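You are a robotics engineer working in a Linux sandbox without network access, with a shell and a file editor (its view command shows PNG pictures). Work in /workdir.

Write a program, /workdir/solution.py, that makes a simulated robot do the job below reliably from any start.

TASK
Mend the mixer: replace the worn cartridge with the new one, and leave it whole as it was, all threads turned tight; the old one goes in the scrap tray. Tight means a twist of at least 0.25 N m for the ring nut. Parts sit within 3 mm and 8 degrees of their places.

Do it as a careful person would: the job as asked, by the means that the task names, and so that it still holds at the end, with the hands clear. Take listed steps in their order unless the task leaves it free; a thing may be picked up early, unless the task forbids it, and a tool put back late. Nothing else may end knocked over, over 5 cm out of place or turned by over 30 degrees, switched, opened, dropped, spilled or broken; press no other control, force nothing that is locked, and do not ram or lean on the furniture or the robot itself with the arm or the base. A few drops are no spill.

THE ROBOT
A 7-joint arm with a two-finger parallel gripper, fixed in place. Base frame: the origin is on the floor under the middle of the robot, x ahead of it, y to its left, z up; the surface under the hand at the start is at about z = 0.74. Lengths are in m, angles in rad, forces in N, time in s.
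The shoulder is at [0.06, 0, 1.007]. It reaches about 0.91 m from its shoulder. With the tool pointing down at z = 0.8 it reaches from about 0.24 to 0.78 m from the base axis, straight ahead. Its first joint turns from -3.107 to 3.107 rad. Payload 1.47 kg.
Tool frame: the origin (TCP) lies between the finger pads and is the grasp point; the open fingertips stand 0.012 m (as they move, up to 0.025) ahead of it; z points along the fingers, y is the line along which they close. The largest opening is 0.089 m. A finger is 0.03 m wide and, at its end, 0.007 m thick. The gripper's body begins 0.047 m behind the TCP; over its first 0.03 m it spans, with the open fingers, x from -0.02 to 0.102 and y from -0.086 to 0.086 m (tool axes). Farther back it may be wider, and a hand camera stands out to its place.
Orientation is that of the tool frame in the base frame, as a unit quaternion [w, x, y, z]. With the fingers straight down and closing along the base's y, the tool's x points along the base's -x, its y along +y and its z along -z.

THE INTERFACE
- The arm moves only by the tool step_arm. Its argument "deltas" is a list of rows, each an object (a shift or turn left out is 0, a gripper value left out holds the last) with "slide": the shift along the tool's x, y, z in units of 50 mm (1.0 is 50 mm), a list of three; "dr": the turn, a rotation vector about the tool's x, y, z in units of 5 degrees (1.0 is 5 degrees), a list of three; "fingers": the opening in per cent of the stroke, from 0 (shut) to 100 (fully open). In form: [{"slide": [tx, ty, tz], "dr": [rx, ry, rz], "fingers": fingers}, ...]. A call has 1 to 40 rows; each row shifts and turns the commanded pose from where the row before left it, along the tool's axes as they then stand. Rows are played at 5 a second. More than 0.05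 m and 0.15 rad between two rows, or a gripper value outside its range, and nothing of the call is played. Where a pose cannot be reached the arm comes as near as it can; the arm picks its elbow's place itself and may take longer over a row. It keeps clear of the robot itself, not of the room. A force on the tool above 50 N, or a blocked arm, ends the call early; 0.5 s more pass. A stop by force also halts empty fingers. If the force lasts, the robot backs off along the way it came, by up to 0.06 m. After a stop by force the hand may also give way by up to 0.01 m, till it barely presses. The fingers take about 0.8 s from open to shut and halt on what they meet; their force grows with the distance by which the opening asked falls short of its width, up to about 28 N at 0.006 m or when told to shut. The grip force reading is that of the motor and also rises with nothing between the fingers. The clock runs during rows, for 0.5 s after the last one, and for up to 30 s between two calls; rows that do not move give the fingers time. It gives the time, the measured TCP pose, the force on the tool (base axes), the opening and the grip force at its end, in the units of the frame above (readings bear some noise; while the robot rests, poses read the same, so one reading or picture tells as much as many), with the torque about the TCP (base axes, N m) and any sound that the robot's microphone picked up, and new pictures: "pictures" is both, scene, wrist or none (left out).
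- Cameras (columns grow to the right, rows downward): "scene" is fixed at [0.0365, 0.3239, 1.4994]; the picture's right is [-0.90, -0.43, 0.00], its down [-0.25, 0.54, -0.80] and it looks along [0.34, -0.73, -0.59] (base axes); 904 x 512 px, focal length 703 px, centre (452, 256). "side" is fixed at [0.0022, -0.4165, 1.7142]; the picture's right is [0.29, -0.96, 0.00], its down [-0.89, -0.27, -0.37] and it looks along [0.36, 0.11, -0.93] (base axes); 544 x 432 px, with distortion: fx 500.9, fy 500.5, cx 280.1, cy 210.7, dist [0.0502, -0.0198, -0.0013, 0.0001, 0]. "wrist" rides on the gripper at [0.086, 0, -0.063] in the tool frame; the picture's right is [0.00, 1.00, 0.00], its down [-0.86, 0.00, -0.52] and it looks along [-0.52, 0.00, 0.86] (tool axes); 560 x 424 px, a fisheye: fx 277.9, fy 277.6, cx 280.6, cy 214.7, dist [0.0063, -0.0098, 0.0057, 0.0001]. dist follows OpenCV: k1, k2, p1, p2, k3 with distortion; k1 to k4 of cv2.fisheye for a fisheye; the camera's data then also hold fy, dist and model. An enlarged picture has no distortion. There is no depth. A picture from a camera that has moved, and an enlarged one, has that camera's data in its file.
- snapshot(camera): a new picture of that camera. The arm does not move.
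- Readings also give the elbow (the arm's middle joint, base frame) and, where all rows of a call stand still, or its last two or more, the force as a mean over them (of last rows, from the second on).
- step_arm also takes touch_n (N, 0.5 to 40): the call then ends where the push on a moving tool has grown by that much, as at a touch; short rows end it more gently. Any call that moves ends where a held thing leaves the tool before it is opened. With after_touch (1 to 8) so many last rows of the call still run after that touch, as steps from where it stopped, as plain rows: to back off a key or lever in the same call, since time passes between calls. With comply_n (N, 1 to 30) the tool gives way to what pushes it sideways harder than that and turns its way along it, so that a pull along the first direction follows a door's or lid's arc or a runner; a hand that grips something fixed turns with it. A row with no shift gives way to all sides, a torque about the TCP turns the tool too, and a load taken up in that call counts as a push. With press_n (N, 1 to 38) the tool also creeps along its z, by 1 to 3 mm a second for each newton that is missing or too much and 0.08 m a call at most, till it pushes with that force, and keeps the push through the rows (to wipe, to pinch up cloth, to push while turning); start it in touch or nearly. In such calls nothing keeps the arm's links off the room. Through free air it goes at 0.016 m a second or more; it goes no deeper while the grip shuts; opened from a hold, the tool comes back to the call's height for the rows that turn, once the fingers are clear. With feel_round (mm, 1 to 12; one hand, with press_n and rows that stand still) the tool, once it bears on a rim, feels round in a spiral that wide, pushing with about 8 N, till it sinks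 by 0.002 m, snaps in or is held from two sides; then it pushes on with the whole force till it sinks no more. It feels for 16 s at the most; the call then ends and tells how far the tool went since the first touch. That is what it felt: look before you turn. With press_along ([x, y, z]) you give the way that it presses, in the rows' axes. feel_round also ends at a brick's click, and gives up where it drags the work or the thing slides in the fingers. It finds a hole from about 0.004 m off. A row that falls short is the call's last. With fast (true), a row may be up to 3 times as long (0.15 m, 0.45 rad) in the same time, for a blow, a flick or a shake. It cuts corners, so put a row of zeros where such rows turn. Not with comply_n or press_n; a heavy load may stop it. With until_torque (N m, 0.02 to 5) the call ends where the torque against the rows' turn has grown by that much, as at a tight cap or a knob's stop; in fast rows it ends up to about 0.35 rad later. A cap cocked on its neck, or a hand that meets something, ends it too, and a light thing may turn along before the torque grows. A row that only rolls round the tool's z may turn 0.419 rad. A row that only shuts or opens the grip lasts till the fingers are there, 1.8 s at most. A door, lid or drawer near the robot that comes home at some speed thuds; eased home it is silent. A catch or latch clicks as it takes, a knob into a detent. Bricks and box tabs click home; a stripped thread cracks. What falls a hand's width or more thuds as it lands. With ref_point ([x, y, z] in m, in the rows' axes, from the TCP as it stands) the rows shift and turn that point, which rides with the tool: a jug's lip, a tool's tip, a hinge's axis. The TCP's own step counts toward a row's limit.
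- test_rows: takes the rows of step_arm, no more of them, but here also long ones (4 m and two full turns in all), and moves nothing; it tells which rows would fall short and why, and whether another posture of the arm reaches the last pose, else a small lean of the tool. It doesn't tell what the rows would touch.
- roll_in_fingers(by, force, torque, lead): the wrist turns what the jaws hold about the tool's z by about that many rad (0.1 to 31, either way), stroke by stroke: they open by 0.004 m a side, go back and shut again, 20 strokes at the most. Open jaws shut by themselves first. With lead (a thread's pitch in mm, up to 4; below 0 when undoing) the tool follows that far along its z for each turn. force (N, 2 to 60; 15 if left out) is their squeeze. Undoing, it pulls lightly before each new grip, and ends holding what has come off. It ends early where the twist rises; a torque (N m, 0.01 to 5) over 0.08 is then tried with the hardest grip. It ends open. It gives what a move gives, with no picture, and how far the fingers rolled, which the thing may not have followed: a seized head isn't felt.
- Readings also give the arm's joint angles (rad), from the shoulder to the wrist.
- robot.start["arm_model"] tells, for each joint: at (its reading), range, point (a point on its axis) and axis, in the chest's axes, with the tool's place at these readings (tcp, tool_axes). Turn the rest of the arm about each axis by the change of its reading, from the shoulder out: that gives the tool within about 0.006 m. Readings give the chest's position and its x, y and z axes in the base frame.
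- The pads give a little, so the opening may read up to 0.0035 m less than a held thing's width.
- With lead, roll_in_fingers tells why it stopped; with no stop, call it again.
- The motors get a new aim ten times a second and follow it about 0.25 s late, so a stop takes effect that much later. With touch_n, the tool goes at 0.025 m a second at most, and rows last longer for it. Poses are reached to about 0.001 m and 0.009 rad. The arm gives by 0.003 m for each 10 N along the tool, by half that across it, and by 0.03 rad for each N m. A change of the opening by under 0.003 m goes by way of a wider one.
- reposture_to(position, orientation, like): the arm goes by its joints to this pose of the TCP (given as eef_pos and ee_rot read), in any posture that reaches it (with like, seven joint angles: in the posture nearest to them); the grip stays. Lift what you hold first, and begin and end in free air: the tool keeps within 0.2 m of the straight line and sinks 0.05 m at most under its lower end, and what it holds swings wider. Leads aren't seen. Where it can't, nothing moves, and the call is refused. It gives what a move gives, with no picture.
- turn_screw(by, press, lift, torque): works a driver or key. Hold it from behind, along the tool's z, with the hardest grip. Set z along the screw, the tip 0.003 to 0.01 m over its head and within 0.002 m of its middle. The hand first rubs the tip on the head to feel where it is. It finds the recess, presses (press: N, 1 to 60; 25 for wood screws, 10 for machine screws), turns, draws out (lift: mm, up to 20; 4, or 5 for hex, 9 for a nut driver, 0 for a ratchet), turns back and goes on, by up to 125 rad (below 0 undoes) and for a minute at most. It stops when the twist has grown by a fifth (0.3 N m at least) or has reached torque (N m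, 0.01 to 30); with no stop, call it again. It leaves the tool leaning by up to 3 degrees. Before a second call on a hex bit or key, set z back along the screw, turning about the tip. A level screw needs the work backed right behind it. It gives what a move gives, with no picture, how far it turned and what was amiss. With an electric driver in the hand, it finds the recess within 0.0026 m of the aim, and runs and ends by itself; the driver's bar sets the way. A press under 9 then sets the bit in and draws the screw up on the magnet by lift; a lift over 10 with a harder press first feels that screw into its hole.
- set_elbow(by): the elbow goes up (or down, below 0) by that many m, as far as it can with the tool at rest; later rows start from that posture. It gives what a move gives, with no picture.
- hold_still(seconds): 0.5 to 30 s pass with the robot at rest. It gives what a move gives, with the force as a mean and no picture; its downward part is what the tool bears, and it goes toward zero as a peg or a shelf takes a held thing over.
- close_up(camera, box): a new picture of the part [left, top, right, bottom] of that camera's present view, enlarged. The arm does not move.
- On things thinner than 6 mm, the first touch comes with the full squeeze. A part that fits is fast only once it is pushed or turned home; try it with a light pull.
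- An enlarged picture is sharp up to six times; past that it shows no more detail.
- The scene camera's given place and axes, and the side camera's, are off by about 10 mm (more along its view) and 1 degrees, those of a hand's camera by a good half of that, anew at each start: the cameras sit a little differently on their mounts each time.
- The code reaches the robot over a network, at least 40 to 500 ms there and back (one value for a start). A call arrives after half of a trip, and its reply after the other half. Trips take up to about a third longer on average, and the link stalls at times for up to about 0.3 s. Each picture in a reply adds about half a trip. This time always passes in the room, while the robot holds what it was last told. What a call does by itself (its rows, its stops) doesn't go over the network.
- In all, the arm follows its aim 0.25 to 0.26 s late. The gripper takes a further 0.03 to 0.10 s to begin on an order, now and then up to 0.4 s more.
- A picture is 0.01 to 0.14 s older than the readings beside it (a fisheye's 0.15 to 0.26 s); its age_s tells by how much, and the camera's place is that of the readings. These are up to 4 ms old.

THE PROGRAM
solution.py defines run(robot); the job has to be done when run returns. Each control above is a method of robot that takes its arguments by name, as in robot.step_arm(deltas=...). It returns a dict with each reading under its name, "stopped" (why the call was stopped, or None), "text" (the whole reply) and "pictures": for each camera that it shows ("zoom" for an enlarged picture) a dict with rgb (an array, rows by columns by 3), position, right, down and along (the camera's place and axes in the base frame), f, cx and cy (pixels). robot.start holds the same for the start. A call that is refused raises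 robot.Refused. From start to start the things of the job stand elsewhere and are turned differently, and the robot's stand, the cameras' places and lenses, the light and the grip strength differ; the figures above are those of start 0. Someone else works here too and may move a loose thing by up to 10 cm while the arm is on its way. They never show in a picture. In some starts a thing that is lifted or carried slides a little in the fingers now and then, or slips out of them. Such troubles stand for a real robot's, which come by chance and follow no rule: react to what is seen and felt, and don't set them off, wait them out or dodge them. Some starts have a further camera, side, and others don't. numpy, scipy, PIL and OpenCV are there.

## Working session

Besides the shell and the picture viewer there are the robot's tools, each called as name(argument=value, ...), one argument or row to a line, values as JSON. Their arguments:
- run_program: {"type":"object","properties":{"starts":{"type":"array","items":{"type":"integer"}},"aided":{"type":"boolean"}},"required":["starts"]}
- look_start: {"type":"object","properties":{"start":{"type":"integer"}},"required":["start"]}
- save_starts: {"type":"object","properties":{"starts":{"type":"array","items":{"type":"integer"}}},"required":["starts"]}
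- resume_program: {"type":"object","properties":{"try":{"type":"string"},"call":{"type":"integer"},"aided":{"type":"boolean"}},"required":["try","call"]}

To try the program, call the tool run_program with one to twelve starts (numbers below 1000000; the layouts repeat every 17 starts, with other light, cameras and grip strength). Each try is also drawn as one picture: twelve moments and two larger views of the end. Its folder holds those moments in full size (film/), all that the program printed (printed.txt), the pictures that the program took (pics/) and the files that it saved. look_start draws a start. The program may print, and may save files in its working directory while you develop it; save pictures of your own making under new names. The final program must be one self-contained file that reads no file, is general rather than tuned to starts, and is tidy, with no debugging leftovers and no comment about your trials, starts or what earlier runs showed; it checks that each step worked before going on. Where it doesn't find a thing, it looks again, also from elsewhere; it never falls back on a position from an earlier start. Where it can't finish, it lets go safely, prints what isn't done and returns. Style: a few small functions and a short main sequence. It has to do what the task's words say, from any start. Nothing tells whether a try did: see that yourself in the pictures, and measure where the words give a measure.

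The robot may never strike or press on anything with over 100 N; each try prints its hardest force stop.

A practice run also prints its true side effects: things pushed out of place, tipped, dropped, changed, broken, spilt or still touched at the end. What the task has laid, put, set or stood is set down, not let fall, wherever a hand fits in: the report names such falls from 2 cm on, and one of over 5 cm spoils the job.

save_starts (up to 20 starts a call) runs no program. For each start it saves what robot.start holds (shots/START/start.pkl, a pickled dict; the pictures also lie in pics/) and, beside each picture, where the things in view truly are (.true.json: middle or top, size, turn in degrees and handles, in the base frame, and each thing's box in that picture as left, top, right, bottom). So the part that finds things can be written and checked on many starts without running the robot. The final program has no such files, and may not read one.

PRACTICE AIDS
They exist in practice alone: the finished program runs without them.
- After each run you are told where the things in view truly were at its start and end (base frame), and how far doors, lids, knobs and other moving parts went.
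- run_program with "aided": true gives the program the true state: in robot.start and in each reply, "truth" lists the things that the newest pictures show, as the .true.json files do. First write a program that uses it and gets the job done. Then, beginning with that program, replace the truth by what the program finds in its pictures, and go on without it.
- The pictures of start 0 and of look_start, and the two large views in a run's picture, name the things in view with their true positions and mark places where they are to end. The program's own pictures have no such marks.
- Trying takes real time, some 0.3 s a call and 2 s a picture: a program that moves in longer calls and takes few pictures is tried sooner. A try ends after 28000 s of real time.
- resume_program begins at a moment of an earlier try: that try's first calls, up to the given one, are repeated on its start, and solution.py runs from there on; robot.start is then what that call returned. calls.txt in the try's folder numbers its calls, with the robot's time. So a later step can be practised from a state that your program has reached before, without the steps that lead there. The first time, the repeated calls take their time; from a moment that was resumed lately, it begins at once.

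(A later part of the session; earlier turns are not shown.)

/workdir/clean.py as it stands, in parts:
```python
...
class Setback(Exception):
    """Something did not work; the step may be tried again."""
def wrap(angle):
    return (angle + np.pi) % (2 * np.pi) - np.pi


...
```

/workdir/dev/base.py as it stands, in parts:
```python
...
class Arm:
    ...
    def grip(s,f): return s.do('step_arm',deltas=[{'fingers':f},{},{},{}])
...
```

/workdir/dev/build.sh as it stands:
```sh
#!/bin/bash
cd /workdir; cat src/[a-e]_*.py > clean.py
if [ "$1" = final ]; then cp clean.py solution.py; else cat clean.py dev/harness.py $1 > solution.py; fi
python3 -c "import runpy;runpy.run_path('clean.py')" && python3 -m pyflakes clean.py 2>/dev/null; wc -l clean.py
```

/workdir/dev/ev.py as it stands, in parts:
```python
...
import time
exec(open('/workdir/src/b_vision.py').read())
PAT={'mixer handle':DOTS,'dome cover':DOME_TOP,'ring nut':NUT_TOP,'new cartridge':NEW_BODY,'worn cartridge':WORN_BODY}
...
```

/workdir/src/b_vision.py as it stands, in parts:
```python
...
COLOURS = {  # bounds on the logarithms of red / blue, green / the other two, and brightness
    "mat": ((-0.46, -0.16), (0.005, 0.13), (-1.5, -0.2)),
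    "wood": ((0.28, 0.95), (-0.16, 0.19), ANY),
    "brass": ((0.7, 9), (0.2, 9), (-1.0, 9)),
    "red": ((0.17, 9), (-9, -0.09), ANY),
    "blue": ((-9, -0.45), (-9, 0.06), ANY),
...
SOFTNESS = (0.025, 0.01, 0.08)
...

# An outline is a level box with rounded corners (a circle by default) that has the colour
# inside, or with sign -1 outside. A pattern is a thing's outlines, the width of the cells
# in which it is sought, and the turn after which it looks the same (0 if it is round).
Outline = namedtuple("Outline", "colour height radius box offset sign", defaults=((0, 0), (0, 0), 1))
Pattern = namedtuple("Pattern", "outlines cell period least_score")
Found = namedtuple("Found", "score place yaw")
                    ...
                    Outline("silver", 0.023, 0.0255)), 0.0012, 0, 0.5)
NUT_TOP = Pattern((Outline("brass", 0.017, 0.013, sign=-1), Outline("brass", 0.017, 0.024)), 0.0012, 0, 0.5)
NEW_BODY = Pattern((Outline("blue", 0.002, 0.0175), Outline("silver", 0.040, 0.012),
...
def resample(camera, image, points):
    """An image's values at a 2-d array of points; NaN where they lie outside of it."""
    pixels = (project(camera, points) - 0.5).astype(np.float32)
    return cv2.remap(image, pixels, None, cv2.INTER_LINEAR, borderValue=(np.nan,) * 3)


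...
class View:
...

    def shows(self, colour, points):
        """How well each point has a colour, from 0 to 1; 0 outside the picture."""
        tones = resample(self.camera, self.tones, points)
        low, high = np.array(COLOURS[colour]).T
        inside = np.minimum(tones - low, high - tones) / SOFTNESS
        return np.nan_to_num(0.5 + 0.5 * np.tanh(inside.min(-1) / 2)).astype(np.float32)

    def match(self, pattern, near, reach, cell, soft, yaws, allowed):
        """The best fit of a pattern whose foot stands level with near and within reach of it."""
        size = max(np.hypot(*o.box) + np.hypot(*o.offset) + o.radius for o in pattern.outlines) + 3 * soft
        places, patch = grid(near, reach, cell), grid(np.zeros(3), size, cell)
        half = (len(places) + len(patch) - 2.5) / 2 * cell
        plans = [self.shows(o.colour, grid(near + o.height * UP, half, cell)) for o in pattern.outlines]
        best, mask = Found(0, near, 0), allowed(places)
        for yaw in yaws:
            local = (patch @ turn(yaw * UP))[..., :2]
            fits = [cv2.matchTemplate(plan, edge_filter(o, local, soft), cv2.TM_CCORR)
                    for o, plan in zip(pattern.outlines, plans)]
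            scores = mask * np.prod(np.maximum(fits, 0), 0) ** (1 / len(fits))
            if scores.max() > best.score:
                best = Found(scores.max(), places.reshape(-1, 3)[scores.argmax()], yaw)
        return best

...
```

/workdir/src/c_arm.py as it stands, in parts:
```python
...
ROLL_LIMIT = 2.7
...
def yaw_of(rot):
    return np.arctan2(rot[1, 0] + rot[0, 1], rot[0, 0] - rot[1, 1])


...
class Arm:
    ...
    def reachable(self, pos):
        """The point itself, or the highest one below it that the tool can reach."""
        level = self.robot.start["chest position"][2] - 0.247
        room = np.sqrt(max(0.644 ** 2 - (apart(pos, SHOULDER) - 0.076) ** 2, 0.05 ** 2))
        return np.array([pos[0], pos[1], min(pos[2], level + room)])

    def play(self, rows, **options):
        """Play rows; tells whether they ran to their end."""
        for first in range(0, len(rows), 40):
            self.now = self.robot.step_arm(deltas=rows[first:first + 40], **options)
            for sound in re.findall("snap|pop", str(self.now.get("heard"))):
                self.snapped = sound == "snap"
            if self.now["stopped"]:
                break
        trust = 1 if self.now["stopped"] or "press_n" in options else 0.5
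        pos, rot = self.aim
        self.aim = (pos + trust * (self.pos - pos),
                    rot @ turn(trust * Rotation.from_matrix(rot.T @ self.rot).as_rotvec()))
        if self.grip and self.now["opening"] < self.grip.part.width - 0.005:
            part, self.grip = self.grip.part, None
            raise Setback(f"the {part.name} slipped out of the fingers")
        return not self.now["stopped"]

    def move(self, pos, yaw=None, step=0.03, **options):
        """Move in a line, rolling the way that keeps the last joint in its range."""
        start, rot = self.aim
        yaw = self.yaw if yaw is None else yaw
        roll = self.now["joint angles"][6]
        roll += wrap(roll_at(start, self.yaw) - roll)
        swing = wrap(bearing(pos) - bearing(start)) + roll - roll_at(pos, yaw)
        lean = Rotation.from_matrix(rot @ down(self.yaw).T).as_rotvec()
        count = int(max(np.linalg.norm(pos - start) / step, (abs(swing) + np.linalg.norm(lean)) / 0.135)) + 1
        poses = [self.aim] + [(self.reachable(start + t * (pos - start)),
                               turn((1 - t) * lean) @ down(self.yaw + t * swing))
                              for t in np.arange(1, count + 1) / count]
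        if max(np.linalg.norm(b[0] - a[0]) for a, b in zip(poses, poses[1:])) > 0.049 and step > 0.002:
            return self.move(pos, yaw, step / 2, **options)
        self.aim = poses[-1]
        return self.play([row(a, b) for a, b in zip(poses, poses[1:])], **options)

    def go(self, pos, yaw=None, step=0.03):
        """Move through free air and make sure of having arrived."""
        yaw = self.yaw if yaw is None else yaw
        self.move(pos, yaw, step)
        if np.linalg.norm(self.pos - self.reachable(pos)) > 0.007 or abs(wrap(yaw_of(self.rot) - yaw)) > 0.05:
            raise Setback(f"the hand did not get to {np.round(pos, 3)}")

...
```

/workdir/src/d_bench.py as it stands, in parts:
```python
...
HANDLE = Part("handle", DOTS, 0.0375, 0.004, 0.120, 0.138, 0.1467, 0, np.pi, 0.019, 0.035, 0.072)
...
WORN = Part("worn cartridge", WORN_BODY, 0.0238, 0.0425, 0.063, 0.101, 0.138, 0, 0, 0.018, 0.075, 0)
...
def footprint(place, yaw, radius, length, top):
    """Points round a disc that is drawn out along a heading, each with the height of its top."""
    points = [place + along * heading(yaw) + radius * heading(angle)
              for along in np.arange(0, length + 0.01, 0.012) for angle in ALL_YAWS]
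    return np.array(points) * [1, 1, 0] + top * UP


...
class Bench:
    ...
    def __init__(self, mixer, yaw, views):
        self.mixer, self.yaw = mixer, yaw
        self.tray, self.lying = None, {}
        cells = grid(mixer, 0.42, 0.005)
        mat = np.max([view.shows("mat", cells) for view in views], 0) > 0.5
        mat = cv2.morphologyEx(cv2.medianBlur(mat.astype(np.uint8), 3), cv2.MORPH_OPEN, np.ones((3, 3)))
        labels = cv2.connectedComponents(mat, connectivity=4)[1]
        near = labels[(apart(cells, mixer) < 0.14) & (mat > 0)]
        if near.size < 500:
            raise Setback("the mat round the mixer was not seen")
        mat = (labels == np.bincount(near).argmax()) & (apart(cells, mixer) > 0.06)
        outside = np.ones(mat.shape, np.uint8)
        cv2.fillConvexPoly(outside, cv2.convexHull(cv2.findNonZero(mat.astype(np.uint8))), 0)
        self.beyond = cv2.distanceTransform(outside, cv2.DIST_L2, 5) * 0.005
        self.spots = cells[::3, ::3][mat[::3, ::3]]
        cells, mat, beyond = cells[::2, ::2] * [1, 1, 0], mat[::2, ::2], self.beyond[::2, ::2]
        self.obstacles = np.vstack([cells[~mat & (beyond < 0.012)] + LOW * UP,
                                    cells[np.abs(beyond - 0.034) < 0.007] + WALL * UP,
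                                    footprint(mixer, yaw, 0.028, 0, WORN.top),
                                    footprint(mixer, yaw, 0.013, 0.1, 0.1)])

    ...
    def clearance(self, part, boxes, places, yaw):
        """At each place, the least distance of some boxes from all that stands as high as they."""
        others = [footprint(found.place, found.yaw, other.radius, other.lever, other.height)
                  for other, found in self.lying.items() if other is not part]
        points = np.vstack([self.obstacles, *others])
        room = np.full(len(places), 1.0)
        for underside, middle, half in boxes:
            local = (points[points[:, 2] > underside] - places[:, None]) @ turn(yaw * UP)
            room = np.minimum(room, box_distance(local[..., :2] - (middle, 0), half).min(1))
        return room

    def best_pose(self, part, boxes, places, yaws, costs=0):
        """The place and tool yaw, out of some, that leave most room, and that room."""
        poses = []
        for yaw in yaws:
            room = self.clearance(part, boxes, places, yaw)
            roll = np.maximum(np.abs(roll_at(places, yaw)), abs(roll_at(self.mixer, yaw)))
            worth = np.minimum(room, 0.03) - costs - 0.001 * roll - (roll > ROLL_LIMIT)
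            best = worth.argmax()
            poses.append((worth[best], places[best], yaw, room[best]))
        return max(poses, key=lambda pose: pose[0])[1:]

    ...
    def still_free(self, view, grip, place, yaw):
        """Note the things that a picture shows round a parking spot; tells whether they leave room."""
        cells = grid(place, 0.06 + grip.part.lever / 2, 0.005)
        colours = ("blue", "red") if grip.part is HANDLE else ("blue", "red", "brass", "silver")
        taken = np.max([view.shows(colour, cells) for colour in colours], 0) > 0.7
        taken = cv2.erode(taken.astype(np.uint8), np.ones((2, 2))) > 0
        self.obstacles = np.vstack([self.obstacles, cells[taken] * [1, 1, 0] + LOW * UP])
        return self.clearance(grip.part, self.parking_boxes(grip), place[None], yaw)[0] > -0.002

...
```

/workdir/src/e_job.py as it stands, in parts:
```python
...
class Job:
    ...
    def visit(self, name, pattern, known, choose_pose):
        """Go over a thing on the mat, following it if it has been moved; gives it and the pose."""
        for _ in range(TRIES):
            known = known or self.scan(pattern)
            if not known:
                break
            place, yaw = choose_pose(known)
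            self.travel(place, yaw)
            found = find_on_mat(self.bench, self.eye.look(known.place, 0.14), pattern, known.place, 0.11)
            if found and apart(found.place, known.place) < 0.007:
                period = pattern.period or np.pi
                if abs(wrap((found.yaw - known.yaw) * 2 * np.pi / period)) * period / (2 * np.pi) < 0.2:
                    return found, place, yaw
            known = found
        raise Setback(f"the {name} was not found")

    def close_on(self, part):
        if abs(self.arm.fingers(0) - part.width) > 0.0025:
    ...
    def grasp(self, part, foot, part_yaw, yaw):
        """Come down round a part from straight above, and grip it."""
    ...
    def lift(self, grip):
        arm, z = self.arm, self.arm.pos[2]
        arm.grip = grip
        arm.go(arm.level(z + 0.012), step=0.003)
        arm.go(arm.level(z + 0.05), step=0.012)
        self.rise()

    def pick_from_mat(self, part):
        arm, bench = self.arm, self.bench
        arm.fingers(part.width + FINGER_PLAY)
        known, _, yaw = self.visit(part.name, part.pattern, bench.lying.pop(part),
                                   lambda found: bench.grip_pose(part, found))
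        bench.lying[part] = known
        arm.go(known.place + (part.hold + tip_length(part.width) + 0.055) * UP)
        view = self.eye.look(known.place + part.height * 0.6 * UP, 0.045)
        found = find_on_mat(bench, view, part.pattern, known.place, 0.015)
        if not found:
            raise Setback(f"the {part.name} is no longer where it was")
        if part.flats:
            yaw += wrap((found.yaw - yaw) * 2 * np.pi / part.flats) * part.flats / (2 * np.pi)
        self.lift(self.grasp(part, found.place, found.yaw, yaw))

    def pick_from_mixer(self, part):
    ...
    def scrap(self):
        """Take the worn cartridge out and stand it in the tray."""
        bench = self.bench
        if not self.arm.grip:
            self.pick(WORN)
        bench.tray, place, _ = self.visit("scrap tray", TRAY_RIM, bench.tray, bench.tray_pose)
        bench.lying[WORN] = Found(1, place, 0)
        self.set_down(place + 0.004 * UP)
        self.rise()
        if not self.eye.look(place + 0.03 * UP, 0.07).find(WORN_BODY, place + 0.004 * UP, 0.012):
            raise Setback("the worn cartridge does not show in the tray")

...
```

```bash
cd /workdir && python3 - <<'E'
def sub(f,*pairs):
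    s=open(f).read()
    for a,b in pairs:
        assert s.count(a)==1,(f,a,s.count(a)); s=s.replace(a,b)
    open(f,'w').write(s)
open('dev/sub.py','w').write('''def sub(f,*pairs):
    f='/workdir/src/'+f if '/' not in f else f
    s=open(f).read()
    for a,b in pairs:
        assert s.count(a)==1,(f,a,s.count(a)); s=s.replace(a,b)
    open(f,'w').write(s)
''')
sub('src/b_vision.py',
('''    "red": (''','''    "gleam": ((0.15, 9), (0.065, 9), (-0.1, 9)),  # brass that mirrors a lamp
    "red": ('''),
('''NUT_TOP = Pattern((Outline("brass", 0.017, 0.013, sign=-1), Outline("brass", 0.017, 0.024)), 0.0012, 0, 0.5)''',
'''NUT_TOP = Pattern((Outline("brass gleam", 0.017, 0.013, sign=-1),
                   Outline("brass gleam", 0.017, 0.024)), 0.0012, 0, 0.5)'''),
('''    def shows(self, colour, points):
        """How well each point has a colour, from 0 to 1; 0 outside the picture."""
        tones = resample(self.camera, self.tones, points)
        low, high = np.array(COLOURS[colour]).T
        inside = np.minimum(tones - low, high - tones) / SOFTNESS
        return np.nan_to_num(0.5 + 0.5 * np.tanh(inside.min(-1) / 2)).astype(np.float32)
''','''    def shows(self, colours, points):
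        """How well each point has one of the named colours, from 0 to 1; 0 outside the picture."""
        tones = resample(self.camera, self.tones, points)[:, :, None]
        low, high = np.moveaxis([COLOURS[name] for name in colours.split()], -1, 0)
        inside = (np.minimum(tones - low, high - tones) / SOFTNESS).min(-1).max(-1)
        return np.nan_to_num(0.5 + 0.5 * np.tanh(inside / 2)).astype(np.float32)
'''),
('"Outline", "colour height','"Outline", "colours height'),('o.colour,','o.colours,'),
('that has the colour\n','that has its colours\n'))
sub('src/c_arm.py',
('''        trust = 1 if self.now["stopped"] or "press_n" in options else 0.5
        pos, rot = self.aim
''','''        pos, rot = self.aim
        trust = 1 if self.now["stopped"] or "press_n" in options or np.linalg.norm(self.pos - pos) > 0.003 else 0.5
'''),
('''        yaw = self.yaw if yaw is None else yaw
        self.move(pos, yaw, step)
        if np.linalg.norm(self.pos - self.reachable(pos)) > 0.007 or abs(wrap(yaw_of(self.rot) - yaw)) > 0.05:
            raise Setback(f"the hand did not get to {np.round(pos, 3)}")
''','''        yaw = self.yaw if yaw is None else yaw
        for _ in range(2):
            if not self.move(pos, yaw, step):
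                break
            if np.linalg.norm(self.pos - self.reachable(pos)) < 0.007 and abs(wrap(yaw_of(self.rot) - yaw)) < 0.05:
                return
        raise Setback(f"the hand did not get to {np.round(pos, 3)}")
'''))
sub('src/d_bench.py',
('''        colours = ("blue", "red") if grip.part is HANDLE else ("blue", "red", "brass", "silver")
        taken = np.max([view.shows(colour, cells) for colour in colours], 0) > 0.7
''','''        taken = view.shows("blue red" if grip.part is HANDLE else "blue red brass gleam silver", cells) > 0.7
'''),
('''        points = np.vstack([self.obstacles, *others])
''','''        if self.tray and part is not WORN and WORN not in self.lying:
            others.append(footprint(self.tray.place, 0, 0.025, 0, WORN.height))
        points = np.vstack([self.obstacles, *others])
'''),
('''            worth = np.minimum(room, 0.03) - costs - 0.001 * roll - (roll > ROLL_LIMIT)
''','''            failures = sum(np.cos(yaw - other) > 0.6 for other in self.failed_yaws)
            worth = np.minimum(room, 0.03) + 20 * np.minimum(room, 0) - costs - 0.02 * failures \\
                - 0.001 * roll - 10 * (roll > ROLL_LIMIT)
'''),
('''        self.tray, self.lying = None, {}
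''','''        self.tray, self.lying, self.failed_yaws = None, {}, []
'''))
sub('src/e_job.py',
('''                    return found, place, yaw
            known = found
''','''                    return found, place, yaw
            if not found:
                self.bench.failed_yaws.append(yaw)
            known = found
'''),
('''        bench.lying[part] = known
        arm.go(''','''        bench.lying[part] = known
        bench.failed_yaws.append(yaw)
        arm.go('''),
('''        self.lift(self.grasp(part, found.place, found.yaw, yaw))
''','''        grip = self.grasp(part, found.place, found.yaw, yaw)
        bench.failed_yaws.clear()
        self.lift(grip)
'''),
('''        bench.lying[WORN] = Found(1, place, 0)
''','''        bench.lying[WORN] = Found(1, place, 0)
        bench.failed_yaws.clear()
'''))
E
dev/build.sh; grep -n 'stopped' runs/018_start121/log.txt | cut -c1-220 | head -30
```

```text
926 clean.py
51:  #38 step survey>feel_top>feel_top touch_n t56 [0.436, -0.2664, 0.9109] y-150.5 F [-0.4, 1.1, 0.5] T 0.02 o 0.0001 j -0.321 2.004  stopped in row 23: the force on the tool changed by as much as was ask
70:  #47 step pick_from_mixer>feel_top>feel_top touch_n t81 [0.4358, -0.2655, 0.9108] y-90.4 F [-0.3, -0.6, 1.2] T -0.01 o 0.0001 j -0.33 0.953  stopped in row 22: the force on the tool changed by as much as was ask
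88:  #63 step park>set_down touch_n t111 [0.345, -0.1764, 0.7685] y90.0 F [0.0, 0.3, 0.9] T -0.03 o 0.0377 j -0.36 -2.122  stopped in row 12: the force on the tool changed by as much as was ask
99:  #74 step pick_from_mixer>feel_top>feel_top touch_n t134 [0.4351, -0.2659, 0.8817] y-90.2 F [0.1, 0.7, 0.5] T -0.01 o 0.0293 j -0.365 0.935  stopped in row 22: the force on the tool changed by as much as was ask
116:  #89 step park>set_down touch_n t165 [0.3152, -0.477, 0.7643] y89.8 F [0.2, -0.3, 0.1] T 0.0 o 0.055 j -0.464 -2.915  stopped in row 12: the force on the tool changed by as much as was ask
137:  #109 step pick_from_mixer>unscrew touch_n t206 [0.4348, -0.2647, 0.8553] y91.0 F [-0.2, 1.7, 0.2] T -0.03 o 0.0483 j 0.447 -2.136  stopped in row 4: the force on the tool changed by as much as was aske
143:  #115 step pick_from_mixer>unscrew touch_n t217 [0.4353, -0.2646, 0.8569] y91.3 F [0.8, 0.7, -1.0] T -0.02 o 0.0479 j 0.438 -2.155  stopped in row 3: the force on the tool changed by as much as was aske
149:  #121 step pick_from_mixer>unscrew touch_n t229 [0.4351, -0.2644, 0.8567] y90.6 F [-1.6, 1.8, 0.5] T 0.02 o 0.0479 j 0.332 -2.157  stopped in row 5: the force on the tool changed by as much as was aske
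155:  #127 step pick_from_mixer>unscrew touch_n t240 [0.4351, -0.2646, 0.8579] y91.3 F [-0.4, 3.6, 0.1] T -0.04 o 0.0486 j 0.269 -2.175  stopped in row 2: the force on the tool changed by as much as was aske
172:  #143 step park>set_down touch_n t274 [0.45, -0.1161, 0.765] y-89.8 F [-0.4, 0.2, -0.1] T 0.0 o 0.0485 j 0.391 1.407  stopped in row 12: the force on the tool changed by as much as was ask
202:  #170 step scrap>set_down touch_n t316 [0.3249, -0.3635, 0.8118] y-45.0 F [-0.9, -0.6, 0.9] T -0.01 o 0.0247 j -0.068 -0.178  stopped in row 12: the force on the tool changed by as much as was ask
232:  #196 step insert touch_n t357 [0.4354, -0.2657, 0.8855] y-90.2 F [-0.2, 0.0, 0.0] T -0.01 o 0.0086 j 0.017 0.955  stopped in row 29: the force on the tool changed by as much as was ask
238:  #202 step feel_top>feel_top touch_n t369 [0.4357, -0.2666, 0.9023] y-90.2 F [1.0, -0.1, 0.4] T 0.0 o 0.0003 j 0.007 0.955  stopped in row 22: the force on the tool changed by as much as was ask
261:  #221 step insert touch_n t395 [0.4354, -0.2652, 0.8593] y-90.3 F [-0.6, 0.8, 0.2] T -0.01 o 0.0485 j -0.061 0.963  stopped in row 17: the force on the tool changed by as much as was ask
294:  #254 step screw_on press_n until_torque t459 [0.4353, -0.2648, 0.8539] y0.8 F [1.3, 1.3, -0.3] T -0.09 o 0.0478 j -0.237 -0.66  stopped in row 9: the torque grew by the amount asked; the commanded p
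333:  #293 step feel_top>feel_top touch_n t497 [0.4356, -0.2653, 0.8709] y-75.5 F [-0.1, 0.5, -0.4] T 0.01 o 0.0299 j -0.333 0.668  stopped in row 22: the force on the tool changed by as much as was ask
362:  #318 step insert touch_n t538 [0.4358, -0.2636, 0.87] y-90.4 F [0.1, -0.3, -1.1] T -0.01 o 0.0545 j 0.194 0.986  stopped in row 12: the force on the tool changed by as much as was ask
364:  #320 step insert touch_n t541 [0.4353, -0.2633, 0.8548] y-90.4 F [-0.4, 1.2, 0.3] T 0.01 o 0.0545 j 0.188 0.993  stopped in row 4: the force on the tool changed by as much as was aske
372:  #328 step feel_top>feel_top touch_n t555 [0.4357, -0.2648, 0.8815] y-90.3 F [0.0, 1.1, 0.0] T 0.02 o 0.0298 j 0.171 0.983 snap stopped in row 22: the force on the tool changed by as much as was ask
399:  #351 step insert touch_n t595 [0.4351, -0.2641, 0.8876] y-90.3 F [-1.0, 0.0, -0.7] T 0.03 o 0.0378 j 0.072 0.967 snap stopped in row 20: the force on the tool changed by as much as was ask
405:  #357 step feel_top>feel_top touch_n t608 [0.4362, -0.2659, 0.9109] y-89.8 F [-1.1, 0.5, 1.4] T 0.0 o 0.0001 j 0.058 0.949  stopped in row 22: the force on the tool changed by as much as was ask
```

```bash
cd /workdir && grep -E '^  #' runs/018_start121/log.txt | cut -c1-190 | sed -n '30,135p'
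```

```text
  #43 step pick_from_mixer>travel t74 [0.4351, -0.2652, 0.9589] y-90.4 F [0.2, 1.0, -0.4] T -0.01 o 0.0001 j -0.328 0.97  
  #44 step pick_from_mixer>feel_top>feel_top t75 [0.4352, -0.2651, 0.9588] y-90.4 F [1.0, 0.5, 0.1] T -0.02 o 0.0001 j -0.328 0.97  
  #45 step pick_from_mixer>feel_top>feel_top t76 [0.4349, -0.266, 0.9508] y-90.4 F [0.0, 0.6, 1.4] T 0.0 o 0.0001 j -0.33 0.965  
  #46 step pick_from_mixer>feel_top>feel_top t76 [0.4356, -0.2653, 0.9506] y-90.4 F [0.2, -0.8, -0.3] T -0.02 o 0.0001 j -0.328 0.967  
  #47 step pick_from_mixer>feel_top>feel_top touch_n t81 [0.4358, -0.2655, 0.9108] y-90.4 F [-0.3, -0.6, 1.2] T -0.01 o 0.0001 j -0.33 0.953  stopped in row 22: the force on the tool changed
  #48 step pick_from_mixer>feel_top>feel_top press_n t83 [0.4358, -0.2656, 0.9107] y-90.4 F [-2.6, 1.2, 5.7] T -0.03 o 0.0001 j -0.33 0.951  
  #49 step pick_from_mixer>feel_top>feel_top t85 [0.4355, -0.2646, 0.9475] y-90.4 F [0.5, -1.1, 0.8] T 0.0 o 0.0001 j -0.328 0.963  
  #50 step pick_from_mixer t86 [0.4354, -0.2647, 0.9476] y-90.4 F [0.2, -0.3, -1.5] T -0.01 o 0.0555 j -0.328 0.963  
  #51 step pick_from_mixer>grasp t88 [0.4339, -0.2664, 0.909] y-90.4 F [0.5, -1.1, 0.0] T -0.03 o 0.0555 j -0.332 0.948  
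  #52 step pick_from_mixer>grasp t88 [0.4347, -0.2654, 0.9092] y-90.3 F [0.5, 0.1, -0.2] T -0.02 o 0.0555 j -0.33 0.949  
  #53 step pick_from_mixer>grasp touch_n t90 [0.4367, -0.2654, 0.8884] y-90.3 F [-0.9, 0.0, -0.1] T 0.03 o 0.0555 j -0.328 0.941  
  #54 step pick_from_mixer>grasp t92 [0.4351, -0.2653, 0.8882] y-90.3 F [-3.8, 0.5, 1.1] T 0.03 o 0.0377 j -0.33 0.948  
  #55 step pick_from_mixer>lift t93 [0.4354, -0.2649, 0.9003] y-90.4 F [-0.9, 0.5, -1.8] T -0.02 o 0.0377 j -0.33 0.946 pop 
  #56 step pick_from_mixer>lift t94 [0.4365, -0.2645, 0.9375] y-90.4 F [-0.1, 0.4, -0.9] T 0.0 o 0.0377 j -0.328 0.963  
  #57 step pick_from_mixer>lift t95 [0.4354, -0.2663, 0.9585] y-90.4 F [-0.4, 0.7, 0.3] T -0.01 o 0.0377 j -0.328 0.965  
  #58 step park>travel t104 [0.4355, -0.2655, 0.9606] y90.2 F [0.0, -0.1, -1.4] T 0.03 o 0.0377 j -0.363 -2.18  
  #59 step park>travel t105 [0.3461, -0.1746, 0.9606] y89.8 F [-0.3, -0.2, -0.9] T -0.04 o 0.0377 j -0.269 -2.0  
  #60 step park t106 [0.3464, -0.1748, 0.9606] y89.8 F [0.1, 0.4, -1.1] T 0.0 o 0.0377 j -0.271 -2.0  
  #62 step park>set_down t108 [0.3456, -0.1765, 0.7866] y90.0 F [0.6, 0.3, 0.4] T -0.03 o 0.0377 j -0.361 -2.082  
  #63 step park>set_down touch_n t111 [0.345, -0.1764, 0.7685] y90.0 F [0.0, 0.3, 0.9] T -0.03 o 0.0377 j -0.36 -2.122  stopped in row 12: the force on the tool changed by as much as was ask
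  #64 step park>set_down press_n t113 [0.3451, -0.1765, 0.7685] y90.0 F [-0.9, 0.0, 3.0] T 0.0 o 0.0377 j -0.36 -2.124  
  #65 step park>set_down>let_go t115 [0.345, -0.1764, 0.7685] y90.0 F [0.0, -0.5, -0.2] T 0.02 o 0.0558 j -0.36 -2.122  
  #66 step park>set_down>let_go t116 [0.3451, -0.1758, 0.8111] y90.0 F [-0.3, -0.1, 0.2] T -0.03 o 0.0558 j -0.356 -2.053  
  #67 step pick_from_mixer>travel t118 [0.3444, -0.1759, 0.9574] y90.0 F [0.1, -1.0, 0.0] T -0.01 o 0.0558 j -0.297 -1.993  
  #68 step pick_from_mixer>travel t120 [0.4355, -0.2663, 0.9607] y89.8 F [-0.9, 0.1, 0.3] T 0.01 o 0.0558 j -0.41 -2.18  
  #69 step pick_from_mixer>travel t125 [0.4358, -0.2664, 0.9604] y-90.4 F [0.2, 0.0, 0.4] T 0.02 o 0.0558 j -0.365 0.965  
  #70 step pick_from_mixer>travel t126 [0.4357, -0.2654, 0.9601] y-90.3 F [-0.6, -0.3, -0.1] T -0.01 o 0.0558 j -0.363 0.965  
  #71 step pick_from_mixer>feel_top>feel_top t127 [0.4357, -0.2657, 0.9604] y-90.3 F [0.1, 0.0, -0.3] T 0.01 o 0.0295 j -0.365 0.96  
  #72 step pick_from_mixer>feel_top>feel_top t128 [0.4356, -0.2661, 0.9196] y-90.2 F [-0.3, -0.2, 0.7] T -0.03 o 0.0295 j -0.365 0.956  
  #73 step pick_from_mixer>feel_top>feel_top t129 [0.4358, -0.2658, 0.9211] y-90.2 F [-0.1, -0.4, -0.7] T 0.03 o 0.0295 j -0.365 0.958  
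  #74 step pick_from_mixer>feel_top>feel_top touch_n t134 [0.4351, -0.2659, 0.8817] y-90.2 F [0.1, 0.7, 0.5] T -0.01 o 0.0293 j -0.365 0.935  stopped in row 22: the force on the tool changed
  #75 step pick_from_mixer>feel_top>feel_top press_n t136 [0.4354, -0.2661, 0.8814] y-90.2 F [-0.7, 1.1, 7.0] T -0.03 o 0.0298 j -0.363 0.935  
  #76 step pick_from_mixer>feel_top>feel_top t138 [0.4331, -0.2648, 0.9184] y-90.2 F [-0.1, 0.1, 0.4] T 0.01 o 0.0298 j -0.365 0.953  
  #77 step pick_from_mixer t139 [0.4331, -0.2649, 0.9181] y-90.3 F [0.7, -0.2, 0.7] T 0.03 o 0.073 j -0.365 0.953  
  #78 step pick_from_mixer>grasp t140 [0.4347, -0.2652, 0.8741] y-90.3 F [0.2, -0.4, 0.1] T 0.02 o 0.073 j -0.363 0.918  
  #79 step pick_from_mixer>grasp touch_n t142 [0.437, -0.2657, 0.8525] y-90.2 F [0.6, -0.5, -0.3] T -0.02 o 0.073 j -0.358 0.904  
  #80 step pick_from_mixer>grasp t144 [0.4353, -0.2659, 0.8521] y-90.4 F [-3.6, 1.2, 2.5] T 0.03 o 0.055 j -0.36 0.906  
  #81 step pick_from_mixer>lift t145 [0.4362, -0.2654, 0.8631] y-90.4 F [-1.5, -1.7, 0.3] T -0.01 o 0.055 j -0.361 0.918 pop 
  #82 step pick_from_mixer>lift t146 [0.4375, -0.2648, 0.9026] y-90.3 F [-0.2, 0.1, -0.4] T -0.04 o 0.055 j -0.365 0.944  
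  #83 step pick_from_mixer>lift t147 [0.4369, -0.2633, 0.9595] y-89.9 F [0.5, -0.4, -1.0] T -0.03 o 0.055 j -0.36 0.967  
  #84 step park>travel t157 [0.4344, -0.2663, 0.9599] y90.0 F [-0.2, 0.2, -0.2] T 0.01 o 0.055 j -0.393 -2.178  
  #85 step park>travel t159 [0.3148, -0.4748, 0.9603] y89.8 F [-0.3, 0.7, -0.3] T 0.0 o 0.055 j -0.592 -2.763  
  #86 step park t160 [0.3147, -0.475, 0.9608] y89.8 F [-0.4, 0.5, 0.2] T -0.03 o 0.055 j -0.592 -2.763  
  #88 step park>set_down t162 [0.3142, -0.4764, 0.786] y89.8 F [-0.5, 0.0, -0.6] T 0.0 o 0.055 j -0.494 -2.899  
  #89 step park>set_down touch_n t165 [0.3152, -0.477, 0.7643] y89.8 F [0.2, -0.3, 0.1] T 0.0 o 0.055 j -0.464 -2.915  stopped in row 12: the force on the tool changed by as much as was ask
  #90 step park>set_down press_n t167 [0.3156, -0.478, 0.764] y89.8 F [-1.5, 1.7, 3.9] T -0.04 o 0.055 j -0.464 -2.913  
  #91 step park>set_down>let_go t168 [0.3155, -0.4779, 0.764] y89.8 F [0.1, -0.2, -0.9] T -0.02 o 0.0731 j -0.464 -2.913  
  #92 step park>set_down>let_go t170 [0.3161, -0.4767, 0.807] y89.8 F [0.3, -0.2, 0.0] T 0.02 o 0.0731 j -0.499 -2.871  
  #93 step pick_from_mixer>travel t172 [0.3152, -0.4758, 0.9588] y89.8 F [0.1, 0.1, -0.3] T -0.03 o 0.0731 j -0.559 -2.758  
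  #94 repo pick_from_mixer>travel t173 [0.3152, -0.4759, 0.9588] y89.8 F [-0.6, -0.5, -0.1] T 0.0 o 0.0731 j 0.063 -2.637  
  #95 step pick_from_mixer>travel t175 [0.4355, -0.2649, 0.9602] y89.8 F [-0.2, -0.5, -0.2] T 0.01 o 0.0731 j 0.244 -2.178  
  #96 step pick_from_mixer>travel t183 [0.4354, -0.2655, 0.9589] y-161.2 F [-1.5, -0.2, 0.6] T 0.01 o 0.0731 j 0.182 2.194  
  #97 step pick_from_mixer>travel t183 [0.4352, -0.2655, 0.959] y-161.2 F [0.2, -0.1, -0.1] T -0.01 o 0.0731 j 0.182 2.19  
  #98 step pick_from_mixer>feel_top>feel_top t185 [0.4351, -0.2654, 0.9591] y-161.2 F [0.5, 0.6, -0.3] T 0.03 o 0.0297 j 0.182 2.19  
  #99 step pick_from_mixer>feel_top>feel_top t186 [0.4352, -0.2649, 0.9099] y-161.2 F [-0.1, 0.5, 0.0] T 0.01 o 0.0297 j 0.176 2.203  
  #100 step pick_from_mixer>feel_top>feel_top touch_n t191 [0.4361, -0.2659, 0.8709] y-161.2 F [-0.8, 2.2, 4.5] T 0.02 o 0.0297 j 0.168 2.213  
  #101 step pick_from_mixer>feel_top>feel_top press_n t193 [0.4361, -0.266, 0.8709] y-161.2 F [-2.0, 1.5, 5.9] T -0.02 o 0.0297 j 0.168 2.213  
  #102 step pick_from_mixer>feel_top>feel_top t194 [0.4341, -0.2651, 0.9078] y-161.2 F [-1.1, -0.1, 0.1] T 0.0 o 0.0297 j 0.162 2.201  
  #103 step pick_from_mixer t196 [0.4341, -0.2651, 0.9077] y-161.2 F [0.1, -0.1, 0.1] T -0.04 o 0.0663 j 0.162 2.201  
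  #104 step pick_from_mixer>grasp t197 [0.4364, -0.266, 0.8768] y-161.2 F [0.8, -0.5, 0.7] T 0.01 o 0.0663 j 0.157 2.21  
  #105 step pick_from_mixer>grasp t197 [0.4357, -0.265, 0.8767] y-161.2 F [0.1, -0.4, -0.7] T 0.0 o 0.0663 j 0.157 2.21  
  #106 step pick_from_mixer>grasp touch_n t199 [0.4346, -0.2647, 0.8537] y-161.2 F [-0.5, 0.4, -0.2] T 0.0 o 0.0663 j 0.152 2.231  
  #107 step pick_from_mixer>grasp t201 [0.435, -0.2647, 0.8541] y-161.2 F [-3.8, 3.7, 1.4] T -0.02 o 0.0483 j 0.152 2.231  
  #108 step pick_from_mixer>unscrew t204 [0.4348, -0.2647, 0.8553] y91.0 F [1.4, 0.6, -0.6] T -0.07 o 0.0483 j 0.449 -2.136  
  #109 step pick_from_mixer>unscrew touch_n t206 [0.4348, -0.2647, 0.8553] y91.0 F [-0.2, 1.7, 0.2] T -0.03 o 0.0483 j 0.447 -2.136  stopped in row 4: the force on the tool changed by as muc
  #110 step pick_from_mixer>unscrew t207 [0.4358, -0.2653, 0.8553] y91.0 F [0.2, -0.3, 0.3] T 0.02 o 0.0655 j 0.447 -2.135  
  #111 step pick_from_mixer>unscrew t210 [0.4363, -0.2655, 0.8555] y-161.6 F [-0.2, -0.8, -0.3] T 0.04 o 0.0655 j 0.04 2.215  
  #112 step pick_from_mixer>unscrew t211 [0.4353, -0.2657, 0.8558] y-161.4 F [0.0, 0.5, 0.2] T -0.01 o 0.0655 j 0.042 2.21  
  #113 step pick_from_mixer>unscrew t212 [0.4347, -0.2649, 0.8557] y-161.4 F [-1.9, 2.5, 1.1] T -0.01 o 0.0479 j 0.042 2.201  
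  #114 step pick_from_mixer>unscrew t216 [0.4353, -0.2646, 0.8569] y91.1 F [0.3, 3.4, 0.9] T -0.03 o 0.0479 j 0.44 -2.152  
  #115 step pick_from_mixer>unscrew touch_n t217 [0.4353, -0.2646, 0.8569] y91.3 F [0.8, 0.7, -1.0] T -0.02 o 0.0479 j 0.438 -2.155  stopped in row 3: the force on the tool changed by as muc
  #116 step pick_from_mixer>unscrew t219 [0.4344, -0.2655, 0.8568] y90.6 F [-0.3, 0.0, 0.9] T 0.05 o 0.0661 j 0.436 -2.149  
  #117 step pick_from_mixer>unscrew t222 [0.4349, -0.2658, 0.8566] y-161.8 F [-0.3, -0.9, 0.2] T 0.04 o 0.0661 j 0.044 2.215  
  #118 step pick_from_mixer>unscrew t222 [0.4349, -0.2656, 0.8566] y-161.5 F [0.5, -1.0, -0.6] T -0.03 o 0.0661 j 0.044 2.211  
  #119 step pick_from_mixer>unscrew t224 [0.4348, -0.265, 0.8554] y-161.5 F [-1.8, 3.0, 1.9] T -0.04 o 0.0479 j 0.044 2.211  
  #120 step pick_from_mixer>unscrew t228 [0.4351, -0.2644, 0.8567] y90.9 F [-0.7, 3.1, 0.6] T -0.04 o 0.0479 j 0.333 -2.159  
  #121 step pick_from_mixer>unscrew touch_n t229 [0.4351, -0.2644, 0.8567] y90.6 F [-1.6, 1.8, 0.5] T 0.02 o 0.0479 j 0.332 -2.157  stopped in row 5: the force on the tool changed by as much
  #122 step pick_from_mixer>unscrew t230 [0.4349, -0.2657, 0.8568] y90.6 F [-0.1, 0.3, -0.3] T -0.03 o 0.0661 j 0.33 -2.159  
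  #123 step pick_from_mixer>unscrew t233 [0.4347, -0.265, 0.8569] y-161.6 F [-0.8, 0.0, -0.1] T 0.04 o 0.0661 j -0.037 2.206  
  #124 step pick_from_mixer>unscrew t234 [0.4352, -0.2653, 0.8567] y-161.2 F [-0.7, -0.6, -0.5] T 0.01 o 0.0661 j -0.035 2.201  
  #125 step pick_from_mixer>unscrew t235 [0.4351, -0.2648, 0.8568] y-161.2 F [-2.6, 1.2, 0.7] T 0.01 o 0.0486 j -0.035 2.199  
  #126 step pick_from_mixer>unscrew t239 [0.4351, -0.2646, 0.8579] y91.0 F [-2.5, 4.4, -0.5] T -0.04 o 0.0486 j 0.269 -2.171  
  #127 step pick_from_mixer>unscrew touch_n t240 [0.4351, -0.2646, 0.8579] y91.3 F [-0.4, 3.6, 0.1] T -0.04 o 0.0486 j 0.269 -2.175  stopped in row 2: the force on the tool changed by as muc
  #128 step pick_from_mixer>unscrew t242 [0.435, -0.2645, 0.8578] y91.5 F [-0.4, -0.2, -0.4] T 0.0 o 0.0655 j 0.269 -2.176  
  #129 step pick_from_mixer>unscrew t245 [0.4354, -0.2662, 0.8578] y-162.1 F [-0.1, -0.2, -0.3] T 0.0 o 0.0655 j -0.084 2.197  
  #130 step pick_from_mixer>unscrew t246 [0.4359, -0.2661, 0.8582] y-161.9 F [-0.4, 0.1, 0.6] T 0.01 o 0.0655 j -0.084 2.196  
  #131 step pick_from_mixer>unscrew t246 [0.4359, -0.2654, 0.859] y-161.9 F [-0.6, -0.1, 0.4] T -0.02 o 0.0655 j -0.084 2.208  
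  #132 step pick_from_mixer>unscrew t248 [0.4354, -0.2647, 0.8582] y-161.8 F [-2.5, 2.2, 1.4] T -0.01 o 0.0485 j -0.084 2.208  
  #133 step pick_from_mixer>unscrew t251 [0.4352, -0.2655, 0.8598] y90.2 F [0.0, 1.2, -0.6] T 0.01 o 0.0485 j 0.25 -2.154  
  #134 step pick_from_mixer>unscrew touch_n t254 [0.436, -0.2656, 0.8665] y90.3 F [0.1, -0.3, -1.0] T 0.02 o 0.0485 j 0.25 -2.169  
  #135 step pick_from_mixer>lift t255 [0.4354, -0.2651, 0.88] y90.3 F [-0.4, 0.2, -0.3] T -0.01 o 0.0485 j 0.248 -2.176  
  #136 step pick_from_mixer>lift t256 [0.4356, -0.2651, 0.9164] y90.3 F [-0.6, 0.1, -0.8] T 0.01 o 0.0485 j 0.244 -2.182  
  #137 step pick_from_mixer>lift t257 [0.4341, -0.2654, 0.9586] y90.3 F [-0.7, 0.5, -2.1] T 0.01 o 0.0485 j 0.234 -2.196  
  #138 step park>travel t267 [0.4357, -0.265, 0.96] y-89.8 F [-0.6, 0.0, -2.0] T -0.02 o 0.0485 j 0.19 0.948  
  #139 step park>travel t268 [0.4503, -0.1153, 0.9605] y-89.7 F [0.1, 1.5, -1.5] T -0.02 o 0.0485 j 0.436 1.19  
  #140 step park t269 [0.4503, -0.1157, 0.9605] y-89.7 F [0.6, 0.5, -0.7] T -0.01 o 0.0485 j 0.435 1.19  
  #142 step park>set_down t271 [0.4506, -0.1154, 0.7833] y-89.7 F [-0.4, 0.3, -0.9] T -0.02 o 0.0485 j 0.419 1.372  
  #143 step park>set_down touch_n t274 [0.45, -0.1161, 0.765] y-89.8 F [-0.4, 0.2, -0.1] T 0.0 o 0.0485 j 0.391 1.407  stopped in row 12: the force on the tool changed by as much as was ask
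  #144 step park>set_down press_n t276 [0.4504, -0.1159, 0.7649] y-89.8 F [0.0, -1.5, 2.8] T -0.02 o 0.0485 j 0.391 1.408  
  #145 step park>set_down>let_go t277 [0.4501, -0.1157, 0.7641] y-89.8 F [0.4, 0.6, 0.0] T 0.02 o 0.0655 j 0.384 1.424  
  #146 step park>set_down>let_go t278 [0.4508, -0.1145, 0.8091] y-89.8 F [-0.3, 0.5, -0.4] T 0.01 o 0.0655 j 0.422 1.337  
  #147 step scrap>pick_from_mixer>travel t280 [0.4491, -0.1153, 0.9612] y-89.8 F [-0.6, -0.8, 0.6] T 0.03 o 0.0655 j 0.379 1.201  
  #148 step scrap>pick_from_mixer>travel t282 [0.4364, -0.2659, 0.9582] y-90.2 F [-0.2, -0.3, 0.3] T 0.03 o 0.0655 j 0.197 0.953  
  #149 step scrap>pick_from_mixer>feel_top>feel_top t284 [0.4364, -0.2659, 0.9582] y-90.2 F [0.4, 0.1, -0.3] T 0.0 o 0.0 j 0.197 0.955  
  #150 step scrap>pick_from_mixer>feel_top>feel_top t284 [0.436, -0.2651, 0.9412] y-90.2 F [0.6, 0.2, -0.6] T -0.03 o 0.0 j 0.195 0.958  
  #151 step scrap>pick_from_mixer>feel_top>feel_top t285 [0.4361, -0.2649, 0.9424] y-90.2 F [0.0, -0.2, 0.8] T 0.01 o 0.0 j 0.195 0.958  
```

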